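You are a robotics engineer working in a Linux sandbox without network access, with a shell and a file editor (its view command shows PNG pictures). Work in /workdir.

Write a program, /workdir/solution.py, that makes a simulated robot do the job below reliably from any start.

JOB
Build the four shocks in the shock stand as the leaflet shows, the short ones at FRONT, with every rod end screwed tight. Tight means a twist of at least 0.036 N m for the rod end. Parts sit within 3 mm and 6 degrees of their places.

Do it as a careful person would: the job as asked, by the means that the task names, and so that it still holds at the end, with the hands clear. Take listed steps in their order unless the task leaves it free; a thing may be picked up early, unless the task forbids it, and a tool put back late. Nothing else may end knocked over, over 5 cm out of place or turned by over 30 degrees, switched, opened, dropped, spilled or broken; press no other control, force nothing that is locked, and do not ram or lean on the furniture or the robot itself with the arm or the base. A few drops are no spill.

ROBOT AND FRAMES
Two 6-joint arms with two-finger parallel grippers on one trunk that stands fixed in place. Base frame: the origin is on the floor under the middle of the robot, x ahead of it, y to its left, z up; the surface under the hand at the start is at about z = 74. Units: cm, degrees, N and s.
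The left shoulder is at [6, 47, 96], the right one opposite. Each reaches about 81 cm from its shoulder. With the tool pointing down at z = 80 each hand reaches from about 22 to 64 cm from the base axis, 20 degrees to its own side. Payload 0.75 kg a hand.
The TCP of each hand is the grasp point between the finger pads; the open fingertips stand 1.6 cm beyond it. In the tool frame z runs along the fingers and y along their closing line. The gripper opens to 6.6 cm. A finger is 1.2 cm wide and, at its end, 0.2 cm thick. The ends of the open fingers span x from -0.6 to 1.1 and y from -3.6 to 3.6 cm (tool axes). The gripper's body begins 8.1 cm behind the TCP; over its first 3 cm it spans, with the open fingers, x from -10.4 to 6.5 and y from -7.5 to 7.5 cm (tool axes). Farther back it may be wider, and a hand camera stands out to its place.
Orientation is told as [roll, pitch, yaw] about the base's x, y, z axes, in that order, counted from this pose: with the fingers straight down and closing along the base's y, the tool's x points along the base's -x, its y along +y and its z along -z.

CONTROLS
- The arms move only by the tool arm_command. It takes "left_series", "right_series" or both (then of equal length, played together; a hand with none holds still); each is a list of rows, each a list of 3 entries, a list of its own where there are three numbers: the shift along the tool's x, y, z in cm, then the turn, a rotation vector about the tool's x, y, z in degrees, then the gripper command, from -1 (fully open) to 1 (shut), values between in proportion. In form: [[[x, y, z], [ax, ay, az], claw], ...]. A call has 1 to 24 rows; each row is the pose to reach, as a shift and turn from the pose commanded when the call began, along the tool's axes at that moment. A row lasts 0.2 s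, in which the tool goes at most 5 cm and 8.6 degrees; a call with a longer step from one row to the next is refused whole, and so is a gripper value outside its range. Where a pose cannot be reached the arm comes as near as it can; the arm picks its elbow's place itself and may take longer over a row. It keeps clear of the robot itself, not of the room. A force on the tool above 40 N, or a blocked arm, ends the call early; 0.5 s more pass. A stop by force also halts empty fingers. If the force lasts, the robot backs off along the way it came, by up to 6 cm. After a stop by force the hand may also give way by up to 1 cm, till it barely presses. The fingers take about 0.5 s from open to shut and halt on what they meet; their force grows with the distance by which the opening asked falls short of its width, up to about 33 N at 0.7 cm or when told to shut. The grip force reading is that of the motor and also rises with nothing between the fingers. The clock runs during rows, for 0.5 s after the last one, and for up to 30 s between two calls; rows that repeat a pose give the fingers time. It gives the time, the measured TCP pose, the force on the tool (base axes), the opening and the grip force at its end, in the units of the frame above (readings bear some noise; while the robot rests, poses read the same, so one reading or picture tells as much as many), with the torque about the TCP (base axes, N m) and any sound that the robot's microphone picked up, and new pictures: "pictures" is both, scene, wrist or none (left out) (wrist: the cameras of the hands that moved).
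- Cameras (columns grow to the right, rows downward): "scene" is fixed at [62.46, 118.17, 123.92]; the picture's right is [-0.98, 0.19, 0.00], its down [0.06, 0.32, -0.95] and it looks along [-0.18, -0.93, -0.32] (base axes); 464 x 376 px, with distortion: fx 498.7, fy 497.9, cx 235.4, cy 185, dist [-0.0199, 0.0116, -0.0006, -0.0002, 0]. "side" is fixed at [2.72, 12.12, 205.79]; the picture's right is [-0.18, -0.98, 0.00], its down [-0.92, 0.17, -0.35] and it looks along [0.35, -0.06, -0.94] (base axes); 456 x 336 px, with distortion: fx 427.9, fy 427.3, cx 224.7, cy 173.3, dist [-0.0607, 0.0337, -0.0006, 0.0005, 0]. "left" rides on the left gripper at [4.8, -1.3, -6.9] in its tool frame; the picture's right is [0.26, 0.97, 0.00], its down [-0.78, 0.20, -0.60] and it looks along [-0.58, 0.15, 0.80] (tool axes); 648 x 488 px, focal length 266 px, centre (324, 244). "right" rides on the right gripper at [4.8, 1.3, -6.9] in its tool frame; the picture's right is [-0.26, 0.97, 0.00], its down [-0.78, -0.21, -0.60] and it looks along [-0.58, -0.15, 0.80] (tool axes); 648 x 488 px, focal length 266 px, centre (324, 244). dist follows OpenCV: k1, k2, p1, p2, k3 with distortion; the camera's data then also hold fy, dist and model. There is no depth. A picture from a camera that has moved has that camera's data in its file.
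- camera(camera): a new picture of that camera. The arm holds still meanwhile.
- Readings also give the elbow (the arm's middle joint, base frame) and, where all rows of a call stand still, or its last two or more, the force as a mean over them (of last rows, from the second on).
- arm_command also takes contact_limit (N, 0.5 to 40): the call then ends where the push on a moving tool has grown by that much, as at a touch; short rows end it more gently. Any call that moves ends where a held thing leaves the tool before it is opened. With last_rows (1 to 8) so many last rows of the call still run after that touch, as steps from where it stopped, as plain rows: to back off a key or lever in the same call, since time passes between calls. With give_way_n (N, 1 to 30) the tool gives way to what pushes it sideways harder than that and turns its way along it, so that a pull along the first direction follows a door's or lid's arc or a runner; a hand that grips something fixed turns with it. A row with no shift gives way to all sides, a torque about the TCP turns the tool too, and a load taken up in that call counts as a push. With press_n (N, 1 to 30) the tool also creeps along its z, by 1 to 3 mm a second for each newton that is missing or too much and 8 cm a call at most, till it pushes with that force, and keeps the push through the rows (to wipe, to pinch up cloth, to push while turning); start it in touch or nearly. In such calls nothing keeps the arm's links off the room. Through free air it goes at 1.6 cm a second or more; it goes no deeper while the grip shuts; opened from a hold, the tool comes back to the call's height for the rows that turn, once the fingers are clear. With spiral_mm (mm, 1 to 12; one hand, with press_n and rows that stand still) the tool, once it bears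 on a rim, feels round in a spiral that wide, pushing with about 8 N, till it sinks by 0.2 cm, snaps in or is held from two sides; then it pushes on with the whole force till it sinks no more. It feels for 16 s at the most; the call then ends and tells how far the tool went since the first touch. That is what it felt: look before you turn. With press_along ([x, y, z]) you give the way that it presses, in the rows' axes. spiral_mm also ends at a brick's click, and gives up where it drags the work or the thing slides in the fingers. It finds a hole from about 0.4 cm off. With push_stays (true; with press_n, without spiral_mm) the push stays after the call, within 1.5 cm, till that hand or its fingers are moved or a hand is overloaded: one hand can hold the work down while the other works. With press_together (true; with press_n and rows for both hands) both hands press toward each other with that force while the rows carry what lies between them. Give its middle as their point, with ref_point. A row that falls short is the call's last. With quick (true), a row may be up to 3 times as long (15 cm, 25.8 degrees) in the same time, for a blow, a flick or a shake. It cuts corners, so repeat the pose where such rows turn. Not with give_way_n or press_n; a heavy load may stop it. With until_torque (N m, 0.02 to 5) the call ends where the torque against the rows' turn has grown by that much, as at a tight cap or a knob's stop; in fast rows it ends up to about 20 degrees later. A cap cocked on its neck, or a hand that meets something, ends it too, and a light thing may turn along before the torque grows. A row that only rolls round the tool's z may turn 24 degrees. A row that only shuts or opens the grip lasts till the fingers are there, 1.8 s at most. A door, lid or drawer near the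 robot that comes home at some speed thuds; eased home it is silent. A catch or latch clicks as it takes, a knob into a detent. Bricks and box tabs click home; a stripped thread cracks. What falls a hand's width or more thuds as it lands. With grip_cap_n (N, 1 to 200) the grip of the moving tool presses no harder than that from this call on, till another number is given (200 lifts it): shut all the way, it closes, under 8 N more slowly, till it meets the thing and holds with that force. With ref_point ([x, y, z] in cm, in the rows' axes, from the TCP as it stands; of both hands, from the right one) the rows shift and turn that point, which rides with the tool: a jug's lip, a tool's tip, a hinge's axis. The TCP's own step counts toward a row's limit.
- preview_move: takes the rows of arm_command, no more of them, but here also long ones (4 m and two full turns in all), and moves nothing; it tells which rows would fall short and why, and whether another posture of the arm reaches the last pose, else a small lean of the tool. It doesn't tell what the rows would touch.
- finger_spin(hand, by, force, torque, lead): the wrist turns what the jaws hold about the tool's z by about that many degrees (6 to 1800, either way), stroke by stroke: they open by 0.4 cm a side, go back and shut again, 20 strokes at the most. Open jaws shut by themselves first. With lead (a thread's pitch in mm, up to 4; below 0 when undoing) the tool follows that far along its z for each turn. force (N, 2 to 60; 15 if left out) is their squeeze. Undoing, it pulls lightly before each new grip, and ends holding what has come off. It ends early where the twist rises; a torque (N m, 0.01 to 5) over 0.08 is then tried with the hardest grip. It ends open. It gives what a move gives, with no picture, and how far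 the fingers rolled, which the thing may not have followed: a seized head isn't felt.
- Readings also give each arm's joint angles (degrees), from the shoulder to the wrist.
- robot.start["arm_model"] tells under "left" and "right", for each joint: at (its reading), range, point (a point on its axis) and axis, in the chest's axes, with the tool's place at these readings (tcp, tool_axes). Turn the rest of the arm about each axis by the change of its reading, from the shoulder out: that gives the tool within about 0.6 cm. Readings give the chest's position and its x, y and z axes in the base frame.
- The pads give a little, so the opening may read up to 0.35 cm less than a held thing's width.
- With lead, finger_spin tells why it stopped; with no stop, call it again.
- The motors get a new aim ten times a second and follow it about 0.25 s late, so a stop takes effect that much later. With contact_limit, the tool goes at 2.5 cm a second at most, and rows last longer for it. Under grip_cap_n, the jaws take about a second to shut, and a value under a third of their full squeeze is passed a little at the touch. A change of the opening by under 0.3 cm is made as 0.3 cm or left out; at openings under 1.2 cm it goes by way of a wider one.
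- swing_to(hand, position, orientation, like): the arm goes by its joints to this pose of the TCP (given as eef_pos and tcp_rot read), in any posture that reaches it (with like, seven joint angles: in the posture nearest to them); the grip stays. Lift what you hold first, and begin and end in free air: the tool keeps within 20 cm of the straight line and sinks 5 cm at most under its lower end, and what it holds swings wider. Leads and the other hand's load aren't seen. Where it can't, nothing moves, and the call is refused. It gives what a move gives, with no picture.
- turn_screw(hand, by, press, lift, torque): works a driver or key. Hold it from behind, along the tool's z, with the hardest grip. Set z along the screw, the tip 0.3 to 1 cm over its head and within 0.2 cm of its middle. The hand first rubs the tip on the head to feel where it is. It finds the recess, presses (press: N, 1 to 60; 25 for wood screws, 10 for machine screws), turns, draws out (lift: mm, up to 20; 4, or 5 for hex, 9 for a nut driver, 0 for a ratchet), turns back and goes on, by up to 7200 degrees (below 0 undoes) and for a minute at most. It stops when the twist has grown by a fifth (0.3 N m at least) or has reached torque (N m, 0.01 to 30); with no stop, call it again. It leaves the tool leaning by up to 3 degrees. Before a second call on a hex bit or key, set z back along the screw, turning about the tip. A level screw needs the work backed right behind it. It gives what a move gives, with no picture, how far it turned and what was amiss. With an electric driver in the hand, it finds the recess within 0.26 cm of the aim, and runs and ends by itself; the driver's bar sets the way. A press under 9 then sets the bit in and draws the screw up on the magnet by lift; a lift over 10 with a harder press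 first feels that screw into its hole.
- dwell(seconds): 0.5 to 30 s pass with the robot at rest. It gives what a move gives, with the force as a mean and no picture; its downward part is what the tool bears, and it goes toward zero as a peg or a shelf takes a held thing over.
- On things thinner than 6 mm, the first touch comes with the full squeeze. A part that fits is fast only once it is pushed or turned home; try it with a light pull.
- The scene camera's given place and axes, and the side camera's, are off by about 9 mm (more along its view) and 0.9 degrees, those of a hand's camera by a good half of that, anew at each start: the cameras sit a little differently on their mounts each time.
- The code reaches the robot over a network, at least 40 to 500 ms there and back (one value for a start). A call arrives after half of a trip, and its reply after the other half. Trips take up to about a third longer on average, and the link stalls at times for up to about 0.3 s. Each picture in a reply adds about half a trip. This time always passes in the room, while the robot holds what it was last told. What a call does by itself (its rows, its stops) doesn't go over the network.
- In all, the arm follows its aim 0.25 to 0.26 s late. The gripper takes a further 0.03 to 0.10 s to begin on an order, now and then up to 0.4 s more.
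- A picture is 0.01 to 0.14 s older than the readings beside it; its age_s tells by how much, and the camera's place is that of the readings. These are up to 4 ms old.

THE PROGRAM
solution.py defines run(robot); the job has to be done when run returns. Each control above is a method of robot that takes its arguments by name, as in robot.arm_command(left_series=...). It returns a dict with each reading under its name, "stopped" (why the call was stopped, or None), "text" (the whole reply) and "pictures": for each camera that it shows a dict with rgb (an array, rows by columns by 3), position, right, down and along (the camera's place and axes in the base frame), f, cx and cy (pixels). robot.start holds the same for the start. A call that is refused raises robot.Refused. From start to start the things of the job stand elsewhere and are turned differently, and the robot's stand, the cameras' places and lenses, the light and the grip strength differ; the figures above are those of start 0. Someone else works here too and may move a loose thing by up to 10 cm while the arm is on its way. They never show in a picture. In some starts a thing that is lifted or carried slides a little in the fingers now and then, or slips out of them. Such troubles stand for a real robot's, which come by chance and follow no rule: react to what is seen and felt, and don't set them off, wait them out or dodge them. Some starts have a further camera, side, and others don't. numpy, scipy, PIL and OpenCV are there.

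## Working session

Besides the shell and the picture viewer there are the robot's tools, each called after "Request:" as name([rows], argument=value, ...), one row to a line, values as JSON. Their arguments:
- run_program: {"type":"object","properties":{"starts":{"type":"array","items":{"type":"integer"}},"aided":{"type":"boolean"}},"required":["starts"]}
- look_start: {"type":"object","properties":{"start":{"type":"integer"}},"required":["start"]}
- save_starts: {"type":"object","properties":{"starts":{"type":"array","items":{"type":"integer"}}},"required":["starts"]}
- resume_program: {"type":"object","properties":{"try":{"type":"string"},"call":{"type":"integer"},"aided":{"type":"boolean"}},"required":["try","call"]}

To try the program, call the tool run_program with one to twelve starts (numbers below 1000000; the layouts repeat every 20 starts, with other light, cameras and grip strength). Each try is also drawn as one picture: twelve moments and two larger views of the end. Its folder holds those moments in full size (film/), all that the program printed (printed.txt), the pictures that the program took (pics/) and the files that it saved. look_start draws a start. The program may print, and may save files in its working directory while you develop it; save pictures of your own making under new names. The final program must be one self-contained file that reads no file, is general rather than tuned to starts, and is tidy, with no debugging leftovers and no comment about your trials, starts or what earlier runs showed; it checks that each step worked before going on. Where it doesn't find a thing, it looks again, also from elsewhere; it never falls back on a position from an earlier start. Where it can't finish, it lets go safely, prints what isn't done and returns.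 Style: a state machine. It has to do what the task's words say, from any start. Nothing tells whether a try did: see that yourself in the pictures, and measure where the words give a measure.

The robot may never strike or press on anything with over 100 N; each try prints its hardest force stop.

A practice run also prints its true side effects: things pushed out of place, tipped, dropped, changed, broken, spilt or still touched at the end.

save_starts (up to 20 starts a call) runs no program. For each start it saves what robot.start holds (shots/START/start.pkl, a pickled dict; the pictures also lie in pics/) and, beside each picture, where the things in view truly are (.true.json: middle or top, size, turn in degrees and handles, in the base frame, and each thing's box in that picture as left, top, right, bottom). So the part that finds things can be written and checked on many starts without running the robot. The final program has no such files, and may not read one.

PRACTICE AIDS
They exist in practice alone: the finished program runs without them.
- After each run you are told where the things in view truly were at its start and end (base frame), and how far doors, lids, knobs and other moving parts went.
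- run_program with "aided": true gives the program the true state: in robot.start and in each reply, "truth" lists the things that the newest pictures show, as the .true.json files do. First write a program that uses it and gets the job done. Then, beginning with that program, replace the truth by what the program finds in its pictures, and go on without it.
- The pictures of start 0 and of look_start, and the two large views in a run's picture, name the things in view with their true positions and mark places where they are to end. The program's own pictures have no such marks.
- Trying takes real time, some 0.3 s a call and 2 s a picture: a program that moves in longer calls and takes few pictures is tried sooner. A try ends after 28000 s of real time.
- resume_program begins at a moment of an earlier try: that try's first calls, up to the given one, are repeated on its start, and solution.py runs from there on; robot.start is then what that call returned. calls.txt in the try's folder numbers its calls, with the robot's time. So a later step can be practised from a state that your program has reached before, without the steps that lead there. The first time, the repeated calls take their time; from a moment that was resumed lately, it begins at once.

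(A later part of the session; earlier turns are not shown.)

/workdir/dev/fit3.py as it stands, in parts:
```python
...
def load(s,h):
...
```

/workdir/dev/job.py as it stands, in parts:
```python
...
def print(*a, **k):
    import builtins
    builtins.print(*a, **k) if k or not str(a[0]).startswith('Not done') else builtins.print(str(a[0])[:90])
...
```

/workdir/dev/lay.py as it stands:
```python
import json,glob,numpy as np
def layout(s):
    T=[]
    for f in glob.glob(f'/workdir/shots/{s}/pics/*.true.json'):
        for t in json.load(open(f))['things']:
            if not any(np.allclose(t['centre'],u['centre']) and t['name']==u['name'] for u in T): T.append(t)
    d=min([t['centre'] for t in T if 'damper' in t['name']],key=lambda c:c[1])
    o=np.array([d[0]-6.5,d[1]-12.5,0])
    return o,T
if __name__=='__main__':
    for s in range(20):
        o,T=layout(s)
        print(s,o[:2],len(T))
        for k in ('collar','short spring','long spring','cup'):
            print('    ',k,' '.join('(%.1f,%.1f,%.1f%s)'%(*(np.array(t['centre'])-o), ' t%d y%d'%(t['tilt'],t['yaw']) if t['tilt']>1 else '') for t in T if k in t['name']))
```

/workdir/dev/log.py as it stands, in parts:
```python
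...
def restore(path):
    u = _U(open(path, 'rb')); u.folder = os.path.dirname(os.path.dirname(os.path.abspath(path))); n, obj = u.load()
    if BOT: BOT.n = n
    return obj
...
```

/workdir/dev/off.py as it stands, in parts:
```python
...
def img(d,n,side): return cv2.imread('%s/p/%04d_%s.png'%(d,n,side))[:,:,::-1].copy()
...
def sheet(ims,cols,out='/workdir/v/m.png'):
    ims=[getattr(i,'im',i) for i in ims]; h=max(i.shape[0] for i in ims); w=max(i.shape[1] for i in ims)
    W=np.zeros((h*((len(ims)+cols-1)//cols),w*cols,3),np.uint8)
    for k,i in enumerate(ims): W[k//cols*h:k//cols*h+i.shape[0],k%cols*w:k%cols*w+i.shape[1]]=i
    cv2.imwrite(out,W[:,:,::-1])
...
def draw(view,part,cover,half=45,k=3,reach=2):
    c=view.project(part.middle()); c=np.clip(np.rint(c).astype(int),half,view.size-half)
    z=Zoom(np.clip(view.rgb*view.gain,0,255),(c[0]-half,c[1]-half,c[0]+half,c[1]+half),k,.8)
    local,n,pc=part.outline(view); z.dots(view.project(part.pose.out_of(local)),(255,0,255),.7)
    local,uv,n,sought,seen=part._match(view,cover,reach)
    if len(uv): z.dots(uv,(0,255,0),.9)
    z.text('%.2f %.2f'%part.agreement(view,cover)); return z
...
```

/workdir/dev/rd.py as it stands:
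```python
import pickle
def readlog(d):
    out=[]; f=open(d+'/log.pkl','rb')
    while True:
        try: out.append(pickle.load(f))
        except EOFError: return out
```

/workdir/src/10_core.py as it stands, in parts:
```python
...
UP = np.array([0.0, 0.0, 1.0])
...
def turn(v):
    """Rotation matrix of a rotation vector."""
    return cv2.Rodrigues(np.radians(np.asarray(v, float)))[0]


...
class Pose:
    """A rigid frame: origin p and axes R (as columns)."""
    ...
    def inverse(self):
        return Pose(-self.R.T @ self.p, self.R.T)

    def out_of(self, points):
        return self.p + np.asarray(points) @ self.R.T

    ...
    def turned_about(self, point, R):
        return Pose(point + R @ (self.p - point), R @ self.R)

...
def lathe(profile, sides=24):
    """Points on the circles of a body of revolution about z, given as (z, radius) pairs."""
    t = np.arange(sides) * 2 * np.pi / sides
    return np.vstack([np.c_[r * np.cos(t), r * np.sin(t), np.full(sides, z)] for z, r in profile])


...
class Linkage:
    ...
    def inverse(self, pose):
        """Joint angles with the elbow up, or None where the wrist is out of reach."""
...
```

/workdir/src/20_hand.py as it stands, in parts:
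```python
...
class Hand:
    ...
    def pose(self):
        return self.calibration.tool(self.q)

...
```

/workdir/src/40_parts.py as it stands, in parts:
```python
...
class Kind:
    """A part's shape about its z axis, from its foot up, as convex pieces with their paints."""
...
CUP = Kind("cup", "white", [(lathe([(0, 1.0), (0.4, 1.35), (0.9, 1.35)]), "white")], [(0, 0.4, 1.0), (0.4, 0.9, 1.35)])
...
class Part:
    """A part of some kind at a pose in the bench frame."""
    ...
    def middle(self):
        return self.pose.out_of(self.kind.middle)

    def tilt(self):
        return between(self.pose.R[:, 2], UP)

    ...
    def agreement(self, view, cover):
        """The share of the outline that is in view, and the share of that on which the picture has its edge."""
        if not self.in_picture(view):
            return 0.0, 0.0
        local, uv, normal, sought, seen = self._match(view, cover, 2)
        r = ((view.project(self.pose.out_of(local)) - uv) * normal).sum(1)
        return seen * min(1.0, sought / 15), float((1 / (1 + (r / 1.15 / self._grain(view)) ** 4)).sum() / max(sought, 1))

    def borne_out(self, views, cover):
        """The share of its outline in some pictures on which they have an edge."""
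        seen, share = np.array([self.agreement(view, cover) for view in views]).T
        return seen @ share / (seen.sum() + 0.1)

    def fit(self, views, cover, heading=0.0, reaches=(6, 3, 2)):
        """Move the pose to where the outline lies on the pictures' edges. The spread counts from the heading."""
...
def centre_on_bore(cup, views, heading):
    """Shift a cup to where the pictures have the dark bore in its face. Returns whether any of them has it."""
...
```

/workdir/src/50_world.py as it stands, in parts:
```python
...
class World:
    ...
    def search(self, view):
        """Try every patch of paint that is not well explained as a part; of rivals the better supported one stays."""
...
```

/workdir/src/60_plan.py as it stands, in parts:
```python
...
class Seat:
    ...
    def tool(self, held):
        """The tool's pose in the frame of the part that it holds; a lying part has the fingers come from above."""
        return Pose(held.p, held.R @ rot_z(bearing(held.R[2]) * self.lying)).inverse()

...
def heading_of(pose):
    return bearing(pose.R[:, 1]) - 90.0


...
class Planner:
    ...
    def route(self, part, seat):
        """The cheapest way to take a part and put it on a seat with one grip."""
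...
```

View /workdir/v/m.png

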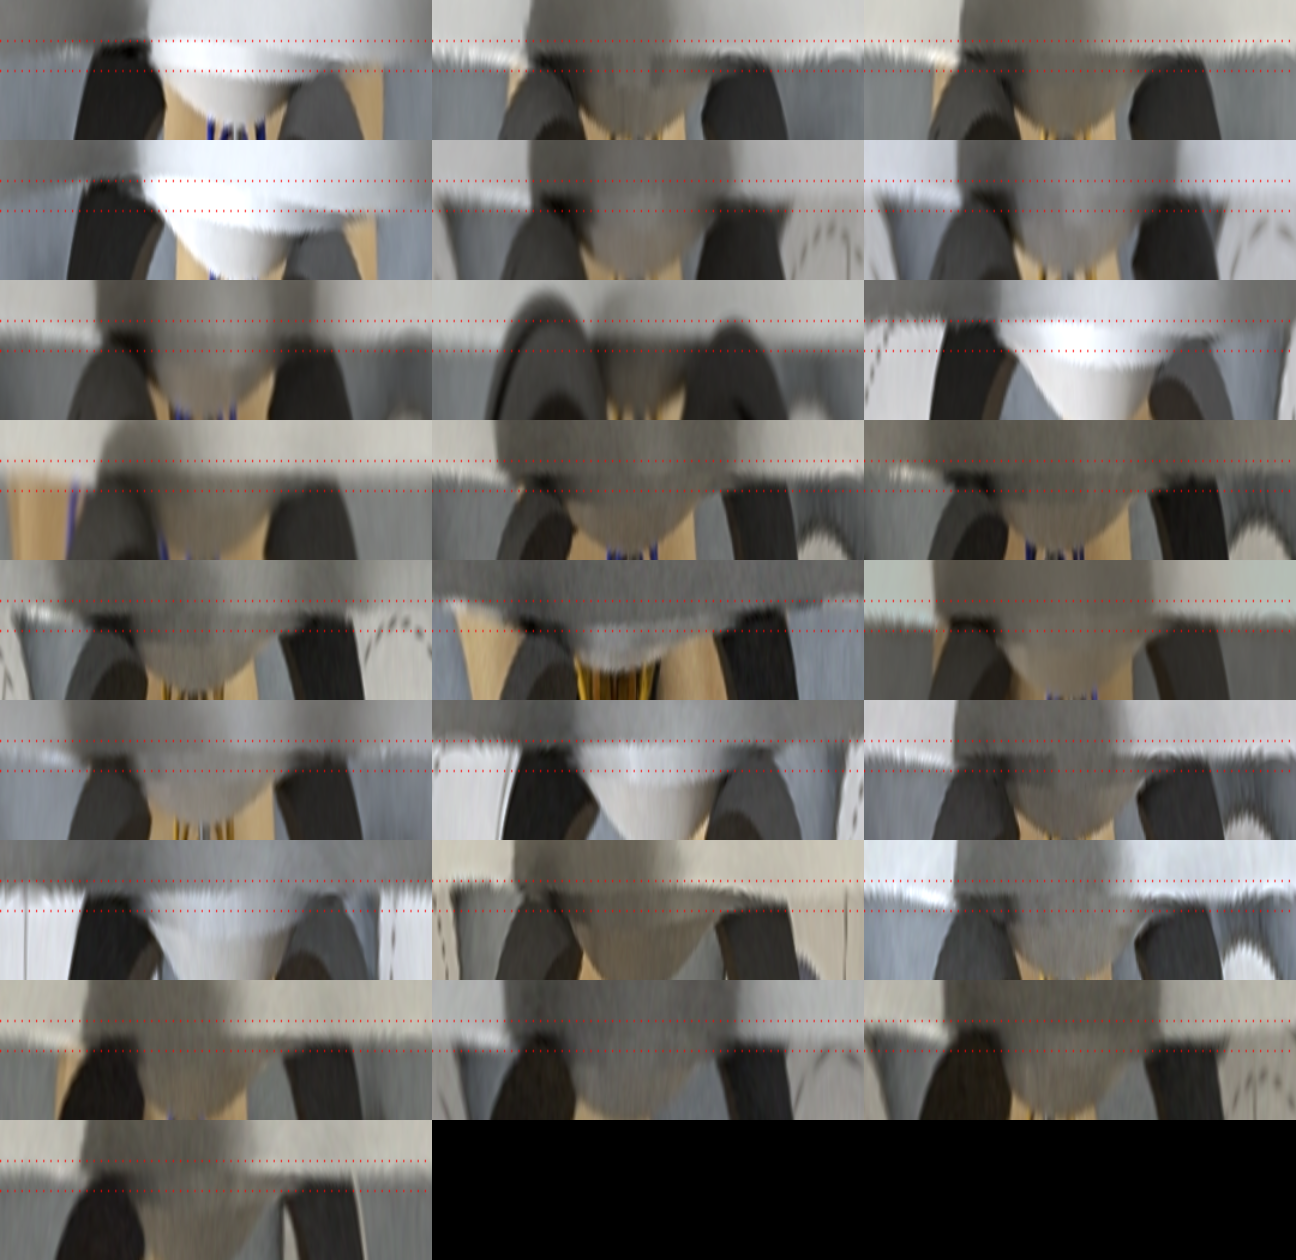

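```bash
cd /workdir; cat > dev/t_cup4.py <<'E'
exec(open('/workdir/dev/off.py').read())
C=pickle.load(open('/tmp/cups2.pkl','rb')); ims=[]; R=[]
rf,rw,zl=[float(x) for x in sys.argv[1:4]]
HC=Kind("held cup",None,[(lathe([(0,1.0),(zl,1.0)],36),None),(lathe([(zl,rw),(0.9-(rw-rf),rw),(0.9,rf)],36),None)],CUP.bulk)
for d,n,p,Rm,T in C:
    _,views,c=restore(f'{d}/ck/{n:04d}_load.pkl'); v=views[0]; hd=heading_of(v.hand.pose()); row=[]
    a=Part(CUP,Pose(p,Rm),np.array([.3,.2,.08,1,3,1])); centre_on_bore(a,[v],hd); row.append(a.pose.out_of(.9*UP)[2]-T[2])
    for vs,sz in (([v],.5),([v],.1),(views,.1)):
        b=Part(HC,a.pose,np.array([.3,.2,sz,1,4,1])); b.fit(vs,c,hd,(3,2,2)); row.append(b.pose.out_of(.9*UP)[2]-T[2])
    R.append(row); 
    if len(sys.argv)>4: print(d[14:],n,np.array(row),'tilt %.1f'%b.tilt(),(b.pose.out_of(.9*UP)-T)[:2],np.array([b.agreement(x,c) for x in views]).ravel())
    for x in views: ims.append(draw(x,b,c,55,1.6))
R=np.array(R); print('mean',R.mean(0).round(3),'sd',R.std(0).round(3),'max',np.abs(R).max(0))
sheet(ims,8)
E
python3 dev/t_cup4.py 1.28 1.35 0.38 v
```

```text
013_start0 348 [-0.1  -0.07 -0.09  0.04] tilt 1.1 [-0.03 -0.04] [0.56 0.89 0.48 0.93]
013_start0 368 [-0.01  0.03  0.    0.09] tilt 0.4 [-0.07 -0.04] [0.46 0.83 0.4  0.76]
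013_start0 389 [-0.08 -0.08 -0.08  0.02] tilt 0.5 [-0.02 -0.01] [0.44 0.84 0.38 0.84]
013_start0 408 [0.02 0.03 0.02 0.08] tilt 0.9 [-0.1  -0.03] [0.61 0.93 0.43 0.69]
013_start2 347 [ 0.02 -0.01  0.01  0.1 ] tilt 0.4 [-0.1  -0.03] [0.5  0.76 0.37 0.86]
013_start2 369 [-0.03 -0.05 -0.04  0.03] tilt 0.5 [-0.02 -0.01] [0.49 0.69 0.41 0.77]
013_start2 405 [0.02 0.03 0.02 0.05] tilt 0.4 [-0.04 -0.02] [0.49 0.86 0.41 0.66]
013_start5 332 [0.04 0.09 0.04 0.12] tilt 0.6 [-0.06 -0.06] [0.19 0.92 0.57 0.91]
013_start5 350 [ 0.16 -0.03  0.09 -0.  ] tilt 2.0 [-0.01 -0.04] [0.57 0.9  0.39 0.88]
013_start5 412 [-0.1  -0.04 -0.08  0.03] tilt 0.7 [-0.02 -0.02] [0.6  0.83 0.5  0.56]
018_start42 396 [ 0.01 -0.04  0.01  0.07] tilt 1.4 [-0.05 -0.01] [0.37 0.87 0.11 0.75]
018_start42 431 [-0.04 -0.11 -0.05  0.02] tilt 0.9 [-0.02  0.  ] [0.36 0.84 0.16 0.58]
018_start42 451 [-0.04 -0.09 -0.04  0.07] tilt 0.6 [-0.05 -0.01] [0.33 0.91 0.1  0.9 ]
018_start42 470 [-0.12 -0.14 -0.13 -0.06] tilt 1.2 [-0.08 -0.01] [0.3  1.   0.19 0.8 ]
018_start43 399 [0.02 0.07 0.04 0.07] tilt 0.8 [-0.07 -0.04] [0.61 0.92 0.19 0.83]
018_start43 416 [-0.05  0.04 -0.02  0.05] tilt 0.1 [-0.05 -0.  ] [0.6  0.82 0.22 0.81]
018_start55 344 [-0.21 -0.2  -0.21 -0.11] tilt 1.5 [ 0.12 -0.06] [0.53 0.91 0.35 0.61]
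018_start55 366 [0.03 0.08 0.04 0.03] tilt 0.4 [-0.03 -0.02] [0.61 0.87 0.34 0.56]
018_start55 660 [ 0.02 -0.02  0.    0.05] tilt 1.5 [-0.05  0.03] [0.62 0.93 0.49 0.48]
018_start55 679 [-0.19 -0.12 -0.15 -0.15] tilt 0.8 [0.13 0.08] [0.62 0.94 0.38 0.18]
018_start55 697 [0.04 0.1  0.06 0.17] tilt 1.7 [-0.13 -0.08] [0.6  0.9  0.31 0.62]
018_start59 428 [0.05 0.04 0.05 0.14] tilt 0.3 [-0.1  -0.06] [0.33 0.73 0.16 0.91]
018_start59 450 [0.06 0.01 0.06 0.17] tilt 1.3 [-0.13 -0.04] [0.33 0.82 0.22 0.99]
018_start59 468 [-0.04 -0.07 -0.04  0.01] tilt 0.8 [-0.03 -0.01] [0.31 0.86 0.23 0.8 ]
018_start59 489 [-0.04 -0.02 -0.04  0.03] tilt 1.0 [-0.01 -0.01] [0.25 1.   0.23 0.75]
mean [-0.02 -0.02 -0.02  0.04] sd [0.08 0.07 0.07 0.07] max [0.21 0.2  0.21 0.17]
```

View /workdir/v/m.png

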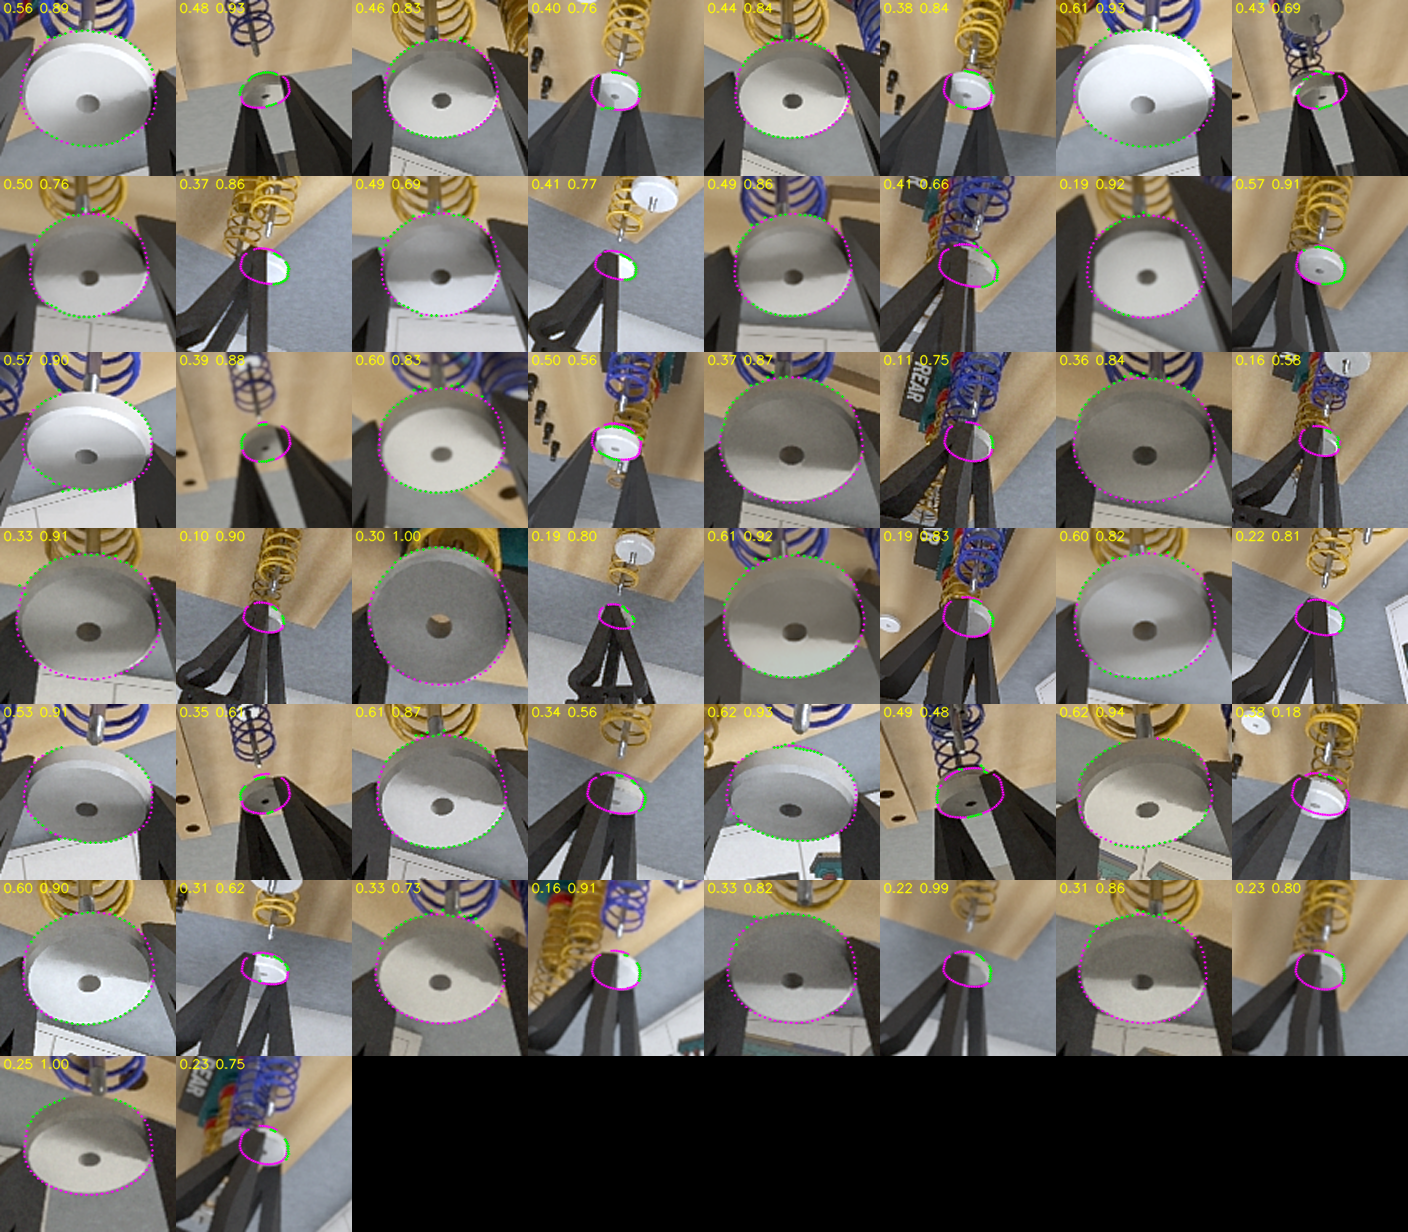

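```bash
cd /workdir; cat > dev/t_cup5.py <<'E'
exec(open('/workdir/dev/off.py').read())
import re
C=pickle.load(open('/tmp/cups2.pkl','rb')); ims=[]; R=[]
rf,rw,zl=1.28,1.35,.38
HC=Kind("held cup",None,[(lathe([(0,1.0),(zl,1.0)],36),None),(lathe([(zl,rw),(0.9-(rw-rf),rw),(0.9,rf)],36),None)],CUP.bulk)
SP=np.array([.3,.2,float(sys.argv[1]),1,4,1])
def meas(pose,views,c,tool):
    hd=heading_of(tool); trials=[]
    for tilt in (0,-12,12,-25,25,-40,40,-55,55):
        b=Part(HC,pose.turned_about(pose.out_of(.62*UP),turn(tilt*tool.R[:,1])),SP); b.fit(views[:1],c,hd); trials.append((b.borne_out(views[:1],c)-abs(tilt)/300,b))
        if tilt==0 and trials[0][0]>.7: break
    s,b=max(trials,key=lambda t:t[0]); b.fit(views,c,hd); return b
for d,n,p,Rm,T in C:
    _,views,c=restore(f'{d}/ck/{n:04d}_load.pkl'); v=views[0]; tool=v.hand.pose()
    b=meas(Pose(p,Rm),views,c,tool); e=b.pose.out_of(.9*UP)-T
    t=[x[2] for x in pickle.load(open('/tmp/cups.pkl','rb')) if x[:2]==(d,n)][0]
    R.append(np.r_[e,(b.middle()-t)[:2]])
    if len(sys.argv)>2: print(d[14:],n,R[-1],'tilt %.1f'%b.tilt(),np.array([b.agreement(x,c) for x in views]).ravel())
R=np.array(R); print('mean',R.mean(0).round(3),'sd',R.std(0).round(3),'max',np.abs(R).max(0))
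for d,n0 in (('/workdir/runs/018_start43',416),('/workdir/runs/018_start55',366),('/workdir/runs/018_start42',396),('/workdir/runs/013_start0',348)):
    p,Rm=[(x[2],x[3]) for x in C if x[:2]==(d,n0)][0]
    _,views,c=restore(f'{d}/ck/{n0:04d}_load.pkl'); held=views[0].hand.pose().inverse()@Pose(p,Rm); k=0
    for l in open(d+'/log.txt'):
        if '  load ' in l and int(l[1:].split()[0])>n0 and k<4:
            k+=1; n=int(l[1:].split()[0]); _,views,c=restore(f'{d}/ck/{n:04d}_load.pkl'); tool=views[0].hand.pose()
            b=meas(tool@held,views,c,tool); print(d[14:],n,b.middle(),'tilt %.0f'%b.tilt(),np.array([b.agreement(x,c) for x in views]).ravel(),re.findall(r"spring cup \[[^\]]*\] y\S+ t\d+",l)[:1])
            for x in views: ims.append(draw(x,b,c,55,1.6))
sheet(ims,8)
E
python3 dev/t_cup5.py .15 v;  python3 dev/t_cup5.py .3 | head -1
```

```text
013_start0 348 [-0.04 -0.04  0.05 -0.05  0.11] tilt 1.3 [0.56 0.89 0.48 0.93]
013_start0 368 [-0.08 -0.05  0.11 -0.02  0.02] tilt 0.6 [0.44 0.86 0.4  0.85]
013_start0 389 [-0.03 -0.01  0.02 -0.07 -0.02] tilt 0.4 [0.44 0.84 0.39 0.86]
013_start0 408 [-0.1  -0.03  0.08 -0.06  0.02] tilt 0.9 [0.61 0.93 0.43 0.68]
013_start2 347 [-0.1  -0.03  0.11 -0.05  0.03] tilt 0.7 [0.5  0.79 0.37 0.87]
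013_start2 369 [-0.04 -0.    0.04 -0.02 -0.01] tilt 0.3 [0.49 0.6  0.39 0.85]
013_start2 405 [-0.04 -0.02  0.04 -0.07 -0.01] tilt 0.6 [0.49 0.84 0.41 0.69]
013_start5 332 [-0.06 -0.06  0.13 -0.03  0.07] tilt 0.7 [0.19 0.92 0.57 0.93]
013_start5 350 [ 0.1  -0.07  0.24 -0.05  0.1 ] tilt 16.6 [0.64 0.78 0.35 0.68]
013_start5 412 [-0.1  -0.11  0.07 -0.1  -0.1 ] tilt 2.5 [0.59 0.73 0.5  0.85]
018_start42 396 [-0.05 -0.02  0.07  0.04 -0.01] tilt 1.5 [0.37 0.87 0.11 0.75]
018_start42 431 [-0.08 -0.01  0.11 -0.07  0.  ] tilt 1.4 [0.34 0.83 0.13 0.66]
018_start42 451 [-0.07 -0.01  0.1  -0.08 -0.05] tilt 1.0 [0.33 0.91 0.1  0.98]
018_start42 470 [-0.09  0.   -0.02 -0.02 -0.05] tilt 0.7 [0.3  1.   0.15 0.75]
018_start43 399 [-0.08 -0.04  0.09  0.02  0.02] tilt 0.4 [0.61 0.92 0.19 0.86]
018_start43 416 [-0.05 -0.    0.07 -0.03  0.03] tilt 0.5 [0.6  0.84 0.22 0.85]
018_start55 344 [ 0.1  -0.06 -0.09 -0.07  0.11] tilt 1.7 [0.53 0.91 0.37 0.69]
018_start55 366 [-0.07 -0.04  0.09 -0.11 -0.04] tilt 0.6 [0.61 0.88 0.28 0.55]
018_start55 660 [-0.05  0.02  0.05  0.03  0.06] tilt 1.6 [0.62 0.93 0.51 0.5 ]
018_start55 679 [-0.01 -0.02  0.02 -0.05 -0.09] tilt 1.8 [0.6  0.96 0.28 0.83]
018_start55 697 [-0.15 -0.1   0.22 -0.01 -0.06] tilt 2.5 [0.6  0.93 0.27 0.76]
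018_start59 428 [-0.17 -0.04  0.12 -0.12  0.03] tilt 0.4 [0.33 0.69 0.14 0.82]
018_start59 450 [-0.17 -0.1   0.05 -0.12 -0.16] tilt 24.4 [0.46 0.68 0.23 0.33]
018_start59 468 [-0.03 -0.01  0.02 -0.03 -0.06] tilt 0.5 [0.31 0.81 0.23 0.82]
018_start59 489 [-0.35 -0.   -0.08 -0.62 -0.26] tilt 35.6 [0.63 0.65 0.41 0.38]
mean [-0.07 -0.03  0.07 -0.07 -0.01] sd [0.09 0.03 0.07 0.12 0.08] max [0.35 0.11 0.24 0.62 0.26]
018_start43 425 [-0.01 -6.94 89.3 ] tilt 42 [0.67 0.62 0.28 0.76] ['spring cup [ 0.1 -7.  89.3] y-28.0 t49']
018_start43 432 [ 0.32 -7.32 89.37] tilt 53 [0.66 0.58 0.25 0.77] ['spring cup [ 0.2 -7.1 89.4] y-27.0 t48']
018_start43 439 [ 0.29 -7.18 89.31] tilt 58 [0.7  0.67 0.18 0.88] ['spring cup [ 0.3 -7.1 89.3] y-34.0 t56']
018_start43 450 [ 0.15 -7.17 89.44] tilt 57 [0.69 0.7  0.08 0.98] ['spring cup [ 0.1 -7.1 89.4] y-33.0 t56']
018_start55 373 [ 0.04 -7.3  89.37] tilt 17 [0.61 0.69 0.31 0.77] ['spring cup [ 0.1 -7.3 89.4] y-120.0 t24']
018_start55 381 [-0.01 -7.29 89.71] tilt 23 [0.65 0.81 0.26 0.98] ['spring cup [ 0.  -7.3 89.6] y-120.0 t21']
018_start55 390 [-0.14 -7.38 89.7 ] tilt 20 [0.64 0.8  0.28 0.95] ['spring cup [-0.2 -7.4 89.6] y-121.0 t19']
018_start55 400 [-0.18 -7.43 89.59] tilt 19 [0.62 0.9  0.28 0.99] ['spring cup [-0.2 -7.4 89.5] y-121.0 t19']
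018_start42 405 [ 0.2   7.34 87.69] tilt 1 [0.37 0.9  0.09 0.98] ['spring cup [ 0.2  7.4 87.7] y1.0 t0']
018_start42 413 [ 0.15  7.23 87.82] tilt 10 [0.36 0.87 0.18 0.91] ['spring cup [ 0.1  7.3 87.8] y1.0 t0']
018_start42 431 [ 0.12  2.12 88.16] tilt 10 [0.34 0.93 0.16 0.7 ] ['spring cup [ 0.1  2.1 88.1] y-141.0 t0']
018_start42 451 [-0.18 -2.55 89.77] tilt 0 [0.33 0.88 0.13 0.93] ['spring cup [-0.1 -2.5 89.7] y48.0 t0']
013_start0 368 [-0.01 -7.07 89.61] tilt 1 [0.47 0.92 0.41 0.84] ['spring cup [ 0.  -7.1 89.5] y-73.0 t0']
013_start0 389 [ 0.14 -2.32 89.72] tilt 0 [0.44 0.89 0.4  0.84] ['spring cup [ 0.2 -2.3 89.7] y33.0 t0']
013_start0 408 [ 0.02  2.37 87.82] tilt 4 [0.63 0.96 0.51 0.48] ['spring cup [-0.1  2.5 88. ] y-80.0 t0']
013_start0 417 [ 0.24  2.22 87.81] tilt 4 [0.64 0.92 0.54 0.37] ['spring cup [ 0.   2.4 88.1] y-80.0 t1']
mean [-0.07 -0.03  0.07 -0.05 -0.  ] sd [0.08 0.04 0.06 0.14 0.06] max [0.37 0.1  0.22 0.59 0.11]
```

```bash
cd /workdir/runs/018_start55; sed -n 262,277p log.txt | cut -c1-220; echo; sed -n 1332,1384p log.txt | cut -c1-200 | grep -v "move r 1 "
```

```text
[174 321] ROUTE right collar [-15.62  17.93  75.31] -> [ 0.  -7.2] the collar of shock 4 cost 2.4 lean 40 cpu 1.8
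[174 321] == approach
[176 332]    move r 34 to [-16.86  15.78  83.5 ] miss [-0.09 -0.11  0.07] dq [ 0.1  -0.29  0.34 -0.43  0.17  0.21] F [-1.0, -4.4, -0.5] T [-0.06, 0.02, 0.08] op 4.51 0.1 
[177 332]    look r True 41 0.64 [-0.01 -0.   -0.01 -0.02  0.01  0.  ]
[177 332]    examine True collar [-15.61  17.93  75.31] yaw 5 tilt 0.0 [1.   0.88] ['spring collar [-15.6  17.9  75.3] y75.0 t0']
[177 332] == pick
[178 335]    move r 6 to [-15.73  17.73  77.73] miss [-0.04 -0.05 -0.11] dq [ 0.04  0.06  0.01 -0.15  0.15 -0.09] F [0.6, 0.3, -0.5] T [-0.01, 0.05, 0.01] op 4.51 0.0 
[178 335]    settled r [-0.04 -0.06 -0.11] [-0.29 -0.1   0.15]
[179 336]    move r 1 to [-15.74  17.72  76.82] miss [-0.01  0.05  0.04] dq [-0.01  0.01 -0.06  0.28 -0.09 -0.35] F [0.5, 0.2, -0.3] T [0.01, 0.0, 0.04] op 4.51 0.0 
[179 336]    settled r [-0.02  0.05  0.04] [ 0.24 -0.17  0.1 ]
[180 337]    opening r 0.0 -> 2.71 33.1 
[181 339]    move r 4 to [-15.78  17.78  79.85] miss [0.1  0.1  0.05] dq [-0.03  0.24 -0.52 -0.06  0.14  0.  ] F [3.2, 9.6, -2.1] T [-0.12, 0.07, -0.02] op 2.71 32.6 
[181 339] == carry
[182 341] SETBACK the right arm stopped: it is out of reach
[182 341] == recover
[182 341] == carry

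[874 1567] ROUTE right rod end [-11.53 -27.52  76.2 ] -> [0.  2.4] the rod end of shock 2 cost 4.7 lean -35 cpu 0.4
[874 1567] == approach
[877 1575]    move r 23 to [ -9.48 -25.83  84.46] miss [-0.19 -0.13  0.08] dq [-0.03 -0.33  0.56  0.02 -0.    0.33] F [-4.9, -4.0, -1.3] T [0.08, -0.15, 0.05] op 2.22 0.1 
[878 1575]    look r False 0 0.00 [0. 0. 0. 0. 0. 0.]
[878 1575]    examine True rod end [-11.55 -27.52  76.2 ] yaw 89 tilt 0.0 [1.   0.87] []
[878 1575] == approach
[879 1579]    move r 9 to [-11.49 -24.87  84.46] miss [ 0.02  0.   -0.16] dq [-0.03  0.31 -0.16  0.03  0.03  0.05] F [3.0, 2.9, -2.2] T [-0.03, -0.07, 0.01] op 2.22 0.1 
[880 1579]    look r False 22 0.96 [0. 0. 0. 0. 0. 0.]
[880 1579]    examine True rod end [-11.56 -27.51  76.2 ] yaw -97 tilt 0.0 [1.   0.61] []
[880 1579] == pick
[881 1581]    move r 6 to [-11.47 -26.87  78.49] miss [ 0.11 -0.1   0.06] dq [-0.15 -0.06 -0.02 -0.16  0.03  0.03] F [-1.7, -0.9, -0.3] T [0.15, -0.02, 0.1] op 2.22 0.1 
[882 1582]    settled r [ 0.04 -0.06  0.01] [ 0.07 -0.02 -0.25]
[883 1584]    settled r [ 0.02 -0.01  0.09] [ 0.3  -0.04 -0.26]
[884 1584]    opening r 0.0 -> 0.59 33.0 
[885 1586]    move r 4 to [-11.46 -26.91  80.71] miss [ 0.05  0.02 -0.11] dq [ 0.06  0.22 -0.1  -0.18 -0.07 -0.21] F [2.6, 4.1, -2.2] T [-0.11, 0.02, -0.1] op 0.57 33.3 
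[885 1586] == carry
[887 1595]    move r 35 to [-0.58  2.22 90.36] miss [ 0.01 -0.1   0.09] dq [-0.01 -0.16  0.15 -0.21  0.13  0.15] F [-3.1, -4.7, -1.3] T [0.07, -0.08, 0.06] op 0.57 32.9 
[888 1595]    look r True 40 1.00 [-0.    0.    0.01  0.02  0.    0.01]
[889 1600]    move l 19 to [ 0.81 13.82 96.94] miss [-0.01 -0.03 -0.18] dq [-0.02  0.28 -0.08  0.18  0.12  0.12] F [-0.6, 1.0, -1.0] T [0.03, 0.01, -0.06] op 6.6 0.0 
[890 1600]    look l True 133 0.80 [-0.01  0.    0.    0.    0.01 -0.01]
[890 1600]    load True mid [-0.11  2.28 89.14] yaw 17 tilt 0.6 slid [-0.08 -0.02 -0.16] agree [0.   0.   0.52 0.92] ['short damper [ 0.   2.4 81.2] y-90.0 t0', 'spring collar [ 0.   2.3 78.7] y0.0 t0
[890 1600] == insert
[895 1606]    settled r [ 0.02 -0.04 -0.12] [-0.7   0.5  -0.04]
[896 1608]    move r 4 to [-0.44  2.26 88.36] miss [ 0.17 -0.    0.82] dq [-0.   -0.57 -0.25 -0.44  0.28  0.19] F [-0.2, -0.4, 2.6] T [-0.1, 0.09, -0.04] op 0.57 32.6 
[897 1608]    look l True 130 0.81 [-0.01 -0.    0.01 -0.01 -0.   -0.  ]
[898 1610]    move r 2 to [-0.29  2.25 89.78] miss [-0.05 -0.04 -0.2 ] dq [ 0.02  0.12  0.08 -0.01  0.05 -0.42] F [5.5, 6.1, -0.3] T [-0.1, 0.08, -0.01] op 0.57 33.1 
[899 1610]    look l True 135 0.83 [-0.01 -0.    0.01 -0.01 -0.   -0.  ]
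[899 1610]    rise None
[900 1611]    move r 3 to [-0.28  2.26 88.88] miss [-0.01 -0.05  0.28] dq [-0.01 -0.26 -0.06  0.08  0.31 -0.24] F [-4.0, -5.6, -1.2] T [0.04, -0.02, -0.1] op 0.57 32.7 
[900 1611]    CAUGHT True ['short damper [ 0.   2.4 81.2] y-90.0 t0', 'spring collar [ 0.   2.3 78.7] y0.0 t0', 'short spring [ 0.   2.4 82.1] y-120.0 t0', 'spring cup [ 0.   2.4 85.1] y-26.0 t0']
[900 1611] == release
[901 1612]    opening r 1.62 -> 1.58 0.1 
[902 1614]    move r 3 to [-0.23  2.16 91.7 ] miss [-0.02 -0.02 -0.18] dq [-0.    0.2  -0.11  0.1   0.16 -0.12] F [-1.8, -1.2, -1.7] T [0.04, -0.03, 0.02] op 1.58 0.1 
[902 1614] == check
[903 1614]    look l True 134 0.82 [-0.   -0.    0.01 -0.01 -0.    0.  ]
[904 1614]    look r True 34 0.94 [-0.   -0.   -0.   -0.01  0.    0.  ]
[906 1622]    move r 29 to [-4.06 -2.   98.21] miss [-0.03  0.01  0.18] dq [ 0.01 -0.16 -0.03  0.04  0.06  0.02] F [-1.3, -1.9, -1.2] T [0.04, -0.08, 0.02] op 6.58 0.2 
[907 1622]    look r True 89 0.84 [-0.   -0.01  0.   -0.02 -0.01  0.01]
[908 1625]    move r 9 to [-0.8  -3.53 98.21] miss [ 0.   -0.07  0.09] dq [-0.1   0.08 -0.35  0.07  0.51  0.17] F [0.8, 0.3, -0.5] T [-0.06, 0.11, 0.06] op 6.58 0.1 
[909 1625]    look r True 97 0.84 [-0. -0.  0.  0.  0.  0.]
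[910 1630]    move r 16 to [-5.85  1.12 98.21] miss [ 0.03 -0.08  0.03] dq [-0.02 -0.3   0.57 -0.27 -0.43 -0.04] F [-1.7, -2.3, -1.4] T [0.1, -0.08, 0.03] op 6.58 0.1 
[911 1630]    look r False 37 0.35 [0. 0. 0. 0. 0. 0.]
[911 1630] SETBACK a rod end did not stay in its place
[911 1630] CHECK rod end [0. 0. 0.] tilt 0.0 sup 0.06 tries 0 ['short damper [ 0.   2.4 81.2] y-90.0 t0', 'spring collar [ 0.   2.3 78.7] y0.0 t0', 'short spring [ 0.   2.3 82.1] y-120.0 t0', 'spring 
[911 1630] == finish
[912 1634]    move l 19 to [-10.75  48.91 104.03] miss [ 0.1  -0.21  0.05] dq [ 0.35  0.08 -0.19 -0.01 -0.04  0.33] F [3.4, -0.3, 0.8] T [0.05, 0.1, 0.06] op 6.6 0.1 
```

```bash
cd /workdir/runs; python3 - <<'E'
import glob,re
for d in sorted(glob.glob('01[4-8]_*')):
    L=open(d+'/log.txt').read().splitlines()
    for i,l in enumerate(L):
        if '   rise ' in l:
            j=i
            while not re.search(r'move \w 4 to',L[j]): j-=1
            k=i
            while k<len(L)-1 and 'CHECK' not in L[k] and '== insert' not in L[k]: k+=1
            print(d[4:],l.split(']')[0],re.search(r'miss \[[^\]]*\]',L[j]).group(0),re.search(r'F \[[^\]]*\]',L[j]).group(0),l.split('rise')[1][:6],L[k].split(']',1)[1][:52])
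E
cd /workdir; cat > /tmp/a.py <<'E'
exec(open('/workdir/dev/off.py').read())
d='/workdir/runs/018_start55'
sheet([img(d,890,'left'),img(d,899,'left'),img(d,903,'left'),img(d,909,'right')],2)
E
python3 /tmp/a.py
```

```text
start0 [445 938 miss [0.06 0.1  0.49] F [-0.4, 0.0, 2.8]  0.300  CHECK rod end [0.06 0.05 0.33] tilt 0.4 sup 0.88 tr
start0 [535 1251 miss [-0.01  0.02  0.44] F [2.4, 1.9, 4.2]  0.35  CHECK rod end [0.1  0.04 0.32] tilt 0.6 sup 0.89 tr
start0 [624 1557 miss [0.05 0.05 0.36] F [0.8, 0.0, 0.6]  0.500  CHECK rod end [0.11 0.08 0.21] tilt 0.1 sup 0.89 tr
start0 [446 939 miss [0.09 0.09 0.76] F [-7.3, -8.3, 1.2]  0.0  == insert
start0 [459 956 miss [0.01 0.03 0.5 ] F [-7.6, -8.0, -1.5]  0.700  CHECK rod end [-0.02  0.04  0.35] tilt 0.2 sup 0.90
start42 [497 872 miss [ 0.05 -0.05  0.33] F [-3.1, -2.6, 1.4]  0.450  CHECK rod end [0.06 0.03 0.17] tilt 0.3 sup 0.88 tr
start42 [550 1010 miss [0.08 0.05 0.34] F [-2.4, -1.2, 1.0]  0.4  CHECK rod end [0.06 0.   0.17] tilt 0.2 sup 0.88 tr
start42 [600 1145 miss [0.33 0.15 0.46] F [5.2, 2.7, 4.5]  0.450  CHECK rod end [0.02 0.06 0.31] tilt 0.4 sup 0.87 tr
start42 [649 1270 miss [0.08 0.   0.43] F [-3.6, -2.7, 2.8]  0.4  CHECK rod end [-0.03  0.02  0.31] tilt 0.2 sup 0.86
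start55 [722 1142 miss [0.09 0.03 0.65] F [-2.3, -2.2, 3.0]  0.0  == insert
start55 [733 1152 miss [0.03 0.1  0.56] F [2.4, 1.2, 1.3]  0.65  CHECK rod end [ 0.03 -0.09  0.34] tilt 0.3 sup 0.88
start55 [783 1286 miss [0.02 0.03 0.35] F [0.6, -0.2, 1.1]  0.55  CHECK rod end [0.06 0.06 0.26] tilt 0.1 sup 0.83 tr
start55 [839 1442 miss [0.01 0.1  0.52] F [-12.9, -12.8, -2.7]  0.35  CHECK rod end [ 0.07 -0.09  0.33] tilt 0.1 sup 0.87
start55 [899 1610 miss [ 0.17 -0.    0.82] F [-0.2, -0.4, 2.6]  None  CHECK rod end [0. 0. 0.] tilt 0.0 sup 0.06 tries 0 
start59 [520 1046 miss [0.37 0.19 0.8 ] F [8.4, 3.5, 6.3]  0.050  == insert
start59 [532 1060 miss [0.16 0.12 0.48] F [3.3, 1.1, 4.4]  0.500  CHECK rod end [0.01 0.07 0.34] tilt 0.3 sup 0.88 tr
start59 [608 1278 miss [-0.01  0.09  0.79] F [-2.0, -1.4, 4.2]  0.0  == insert
start59 [618 1289 miss [0.05 0.01 0.43] F [-2.0, -0.9, 1.4]  0.35  CHECK rod end [0.04 0.06 0.34] tilt 0.5 sup 0.89 tr
start59 [688 1480 miss [0.05 0.1  0.39] F [8.8, 7.7, 6.3]  0.700  CHECK rod end [-0.    0.04  0.22] tilt 0.3 sup 0.91
start59 [737 1623 miss [0.02 0.08 0.7 ] F [-8.1, -6.9, 1.6]  0.0  == insert
start59 [747 1634 miss [0.08 0.17 0.68] F [-2.4, -3.3, 4.8]  0.0  == insert
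start59 [761 1652 miss [0.03 0.13 0.37] F [0.2, -0.1, 0.9]  0.4  CHECK rod end [ 0.05 -0.04  0.22] tilt 0.5 sup 0.92
```

View /workdir/v/m.png

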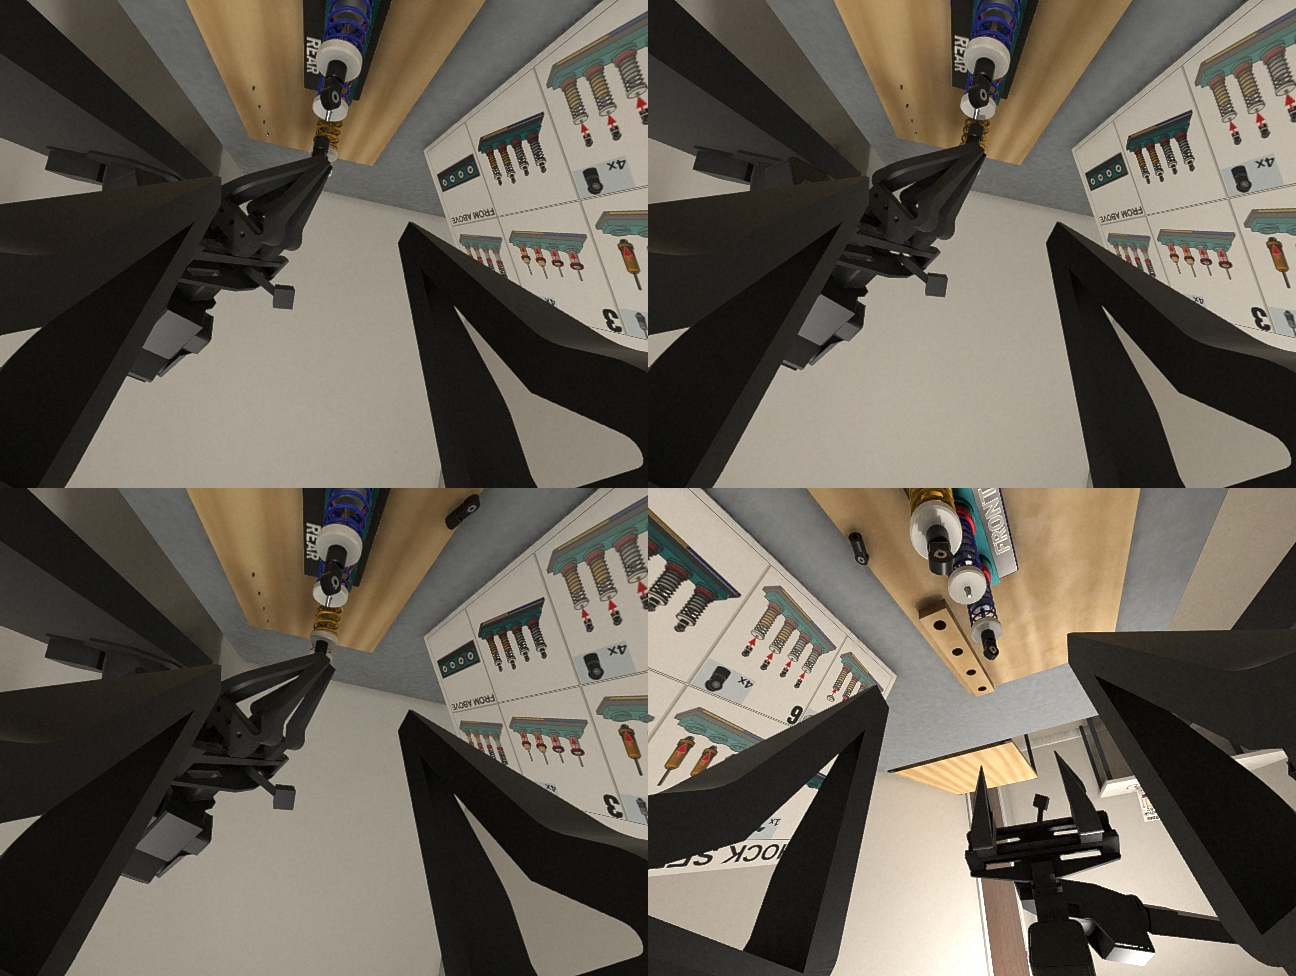

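```bash
cd /workdir; cat > /tmp/a.py <<'E'
exec(open('/workdir/dev/off.py').read())
d='/workdir/runs/018_start55'
L=readlog(d); n,name,kw,rep=L[182]; print(rep['text'][:900]); print(len(kw['right_series']))
job,_=restore(d+'/ck/0181_carry_.pkl'); h=job.route.hand; print(h.linkage.limits.T); 
for r in kw['right_series']:
    q=h.linkage.inverse(h.aim@Pose(r[0],turn(r[1]))); print(q)
E
python3 /tmp/a.py | cut -c1-700; grep -h "TRUE\|STROKES" runs/018_start{42,59,55}/log.txt | sed 's/\[ *[-0-9. ]*\] y/y/g' | cut -c1-150
```

```text
t: 340.8
left_eef_pos: [49.95, 5.74, 89.34]
left_tcp_rot: [0.1, -15.5, -45.1]
left_contact_force: [0.3, 1.0, -0.5]
left_torque: [-0.01, -0.07, -0.01]
left_opening: 3.87
left_finger_force: 0.0
left_joint angles: [43.0, 44.6, 0.0, 54.2, 0.5, 65.7, -2.3]
left_elbow: [24.5, 29.69, 113.2]
right_eef_pos: [33.71, 14.56, 90.46]
right_tcp_rot: [-0.4, -40.1, 59.5]
right_contact_force: [6.0, 15.1, -1.9]
right_torque: [0.1, -0.04, -0.03]
right_opening: 2.71
right_finger_force: 33.0
right_joint angles: [67.4, 45.5, 0.0, 58.0, -9.0, 37.1, 13.2]
right_elbow: [15.81, -23.41, 112.79]
right hand out of reach, approached as far as the arm can: row 6 (row 6: the arm would meet the other arm; short by 2.9 cm and 1.0 degrees)
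right joints allow a turn about the tool's z of: [0.0, -190.0]
chest position: [-0.0, 0.02, 95.99]
chest axes: [[1.0, 0.0, 0.0], [0.0, 1.0, 0.0], [0.0, 0.0, 1.0]]
24
[[-175. -104.    2. -175. -105. -175.]
 [ 175.   70.  178.  175.  126.  175.]]
[ 67.43  53.12  55.64 -10.96  29.37  15.37]
[ 67.51  50.26  56.96 -10.56  30.9   14.92]
[ 67.6   47.61  57.84 -10.14  32.66  14.43]
[67.67 45.15 58.3  -9.73 34.65 13.94]
[67.68 42.89 58.35 -9.33 36.85 13.45]
[67.7  40.84 57.24 -8.94 39.25 12.97]
[67.72 38.99 56.47 -8.58 41.85 12.5 ]
[67.73 37.38 55.28 -8.25 44.65 12.04]
[67.75 36.02 53.62 -7.94 47.67 11.59]
[67.77 34.93 51.46 -7.66 50.91 11.16]
[67.79 34.17 48.72 -7.4  54.41 10.73]
[67.81 33.79 45.29 -7.16 58.23 10.31]
[67.82 35.39 40.94 -6.95 62.46  9.88]
[67.84 36.49 35.23 -6.75 67.33  9.41]
[67.84 36.49 35.23 -6.75 67.33  9.41]
[65.34 34.03 37.2  -4.96 67.34  6.6 ]
[62.87 33.14 38.71 -2.74 67.34  3.12]
[60.03 32.12 40.46 -0.17 67.35 -0.9 ]
[56.9  31.   42.38  2.65 67.35 -5.33]
[ 53.58  29.81  44.41   5.65  67.36 -10.03]
[ 50.16  28.58  46.51   8.73  67.37 -14.86]
[ 46.75  27.36  48.6   11.81  67.38 -19.69]
[ 43.42  26.18  50.64  14.81  67.39 -24.38]
[ 40.29  25.06  52.56  17.63  67.4  -28.81]
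[519 958] STROKES right span 240 step 23 real 174
[530 976]    TRUE ['y-86.0 t0', 'y-91.0 t0', 'y-90.0 t0', 'y-92.0 t0']
[572 1095] STROKES right span 240 step 23 real 197
[580 1108]    TRUE ['y-86.0 t0', 'y-88.0 t0', 'y-90.0 t0', 'y-92.0 t0']
[621 1226] STROKES right span 240 step 23 real 211
[631 1240]    TRUE ['y-86.0 t0', 'y-88.0 t0', 'y-87.0 t0', 'y-92.0 t0']
[671 1356] STROKES right span 240 step 23 real 231
[679 1365]    TRUE ['y-86.0 t0', 'y-88.0 t0', 'y-87.0 t0', 'y-84.0 t0']
[61 136]    loose ['long spring [ 14.23 -27.98  75.28] t90 y-2 s1.5'] TRUE ['long spring y88.0 t90']
[554 1148] STROKES right span 240 step 23 real 197
[590 1243]    TRUE ['y-91.0 t0', 'y-92.0 t0', 'y-88.0 t0', 'y-86.0 t0']
[640 1377] STROKES right span 240 step 23 real 241
[665 1437]    TRUE ['y-91.0 t0', 'y-92.0 t0', 'y-88.0 t0', 'y-89.0 t0']
[710 1575] STROKES right span 130 step 23 real 271
[719 1586]    TRUE ['y-91.0 t0', 'y-88.0 t0', 'y-88.0 t0', 'y-89.0 t0']
[785 1754] STROKES right span 80 step 22 real 343
[798 1782]    TRUE ['y-96.0 t0', 'y-88.0 t0', 'y-88.0 t0', 'y-89.0 t0']
[755 1241] STROKES right span 130 step 22 real 287
[763 1252]    TRUE ['y-92.0 t0', 'y-90.0 t0', 'y-90.0 t0', 'y-87.0 t0']
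[808 1389] STROKES left span 80 step 22 real 307
[816 1402]    TRUE ['y-88.0 t0', 'y-90.0 t0', 'y-90.0 t0', 'y-87.0 t0']
[866 1554] STROKES right span 80 step 17 real 386
[874 1567]    TRUE ['y-88.0 t0', 'y-90.0 t0', 'y-87.0 t0', 'y-87.0 t0']
```

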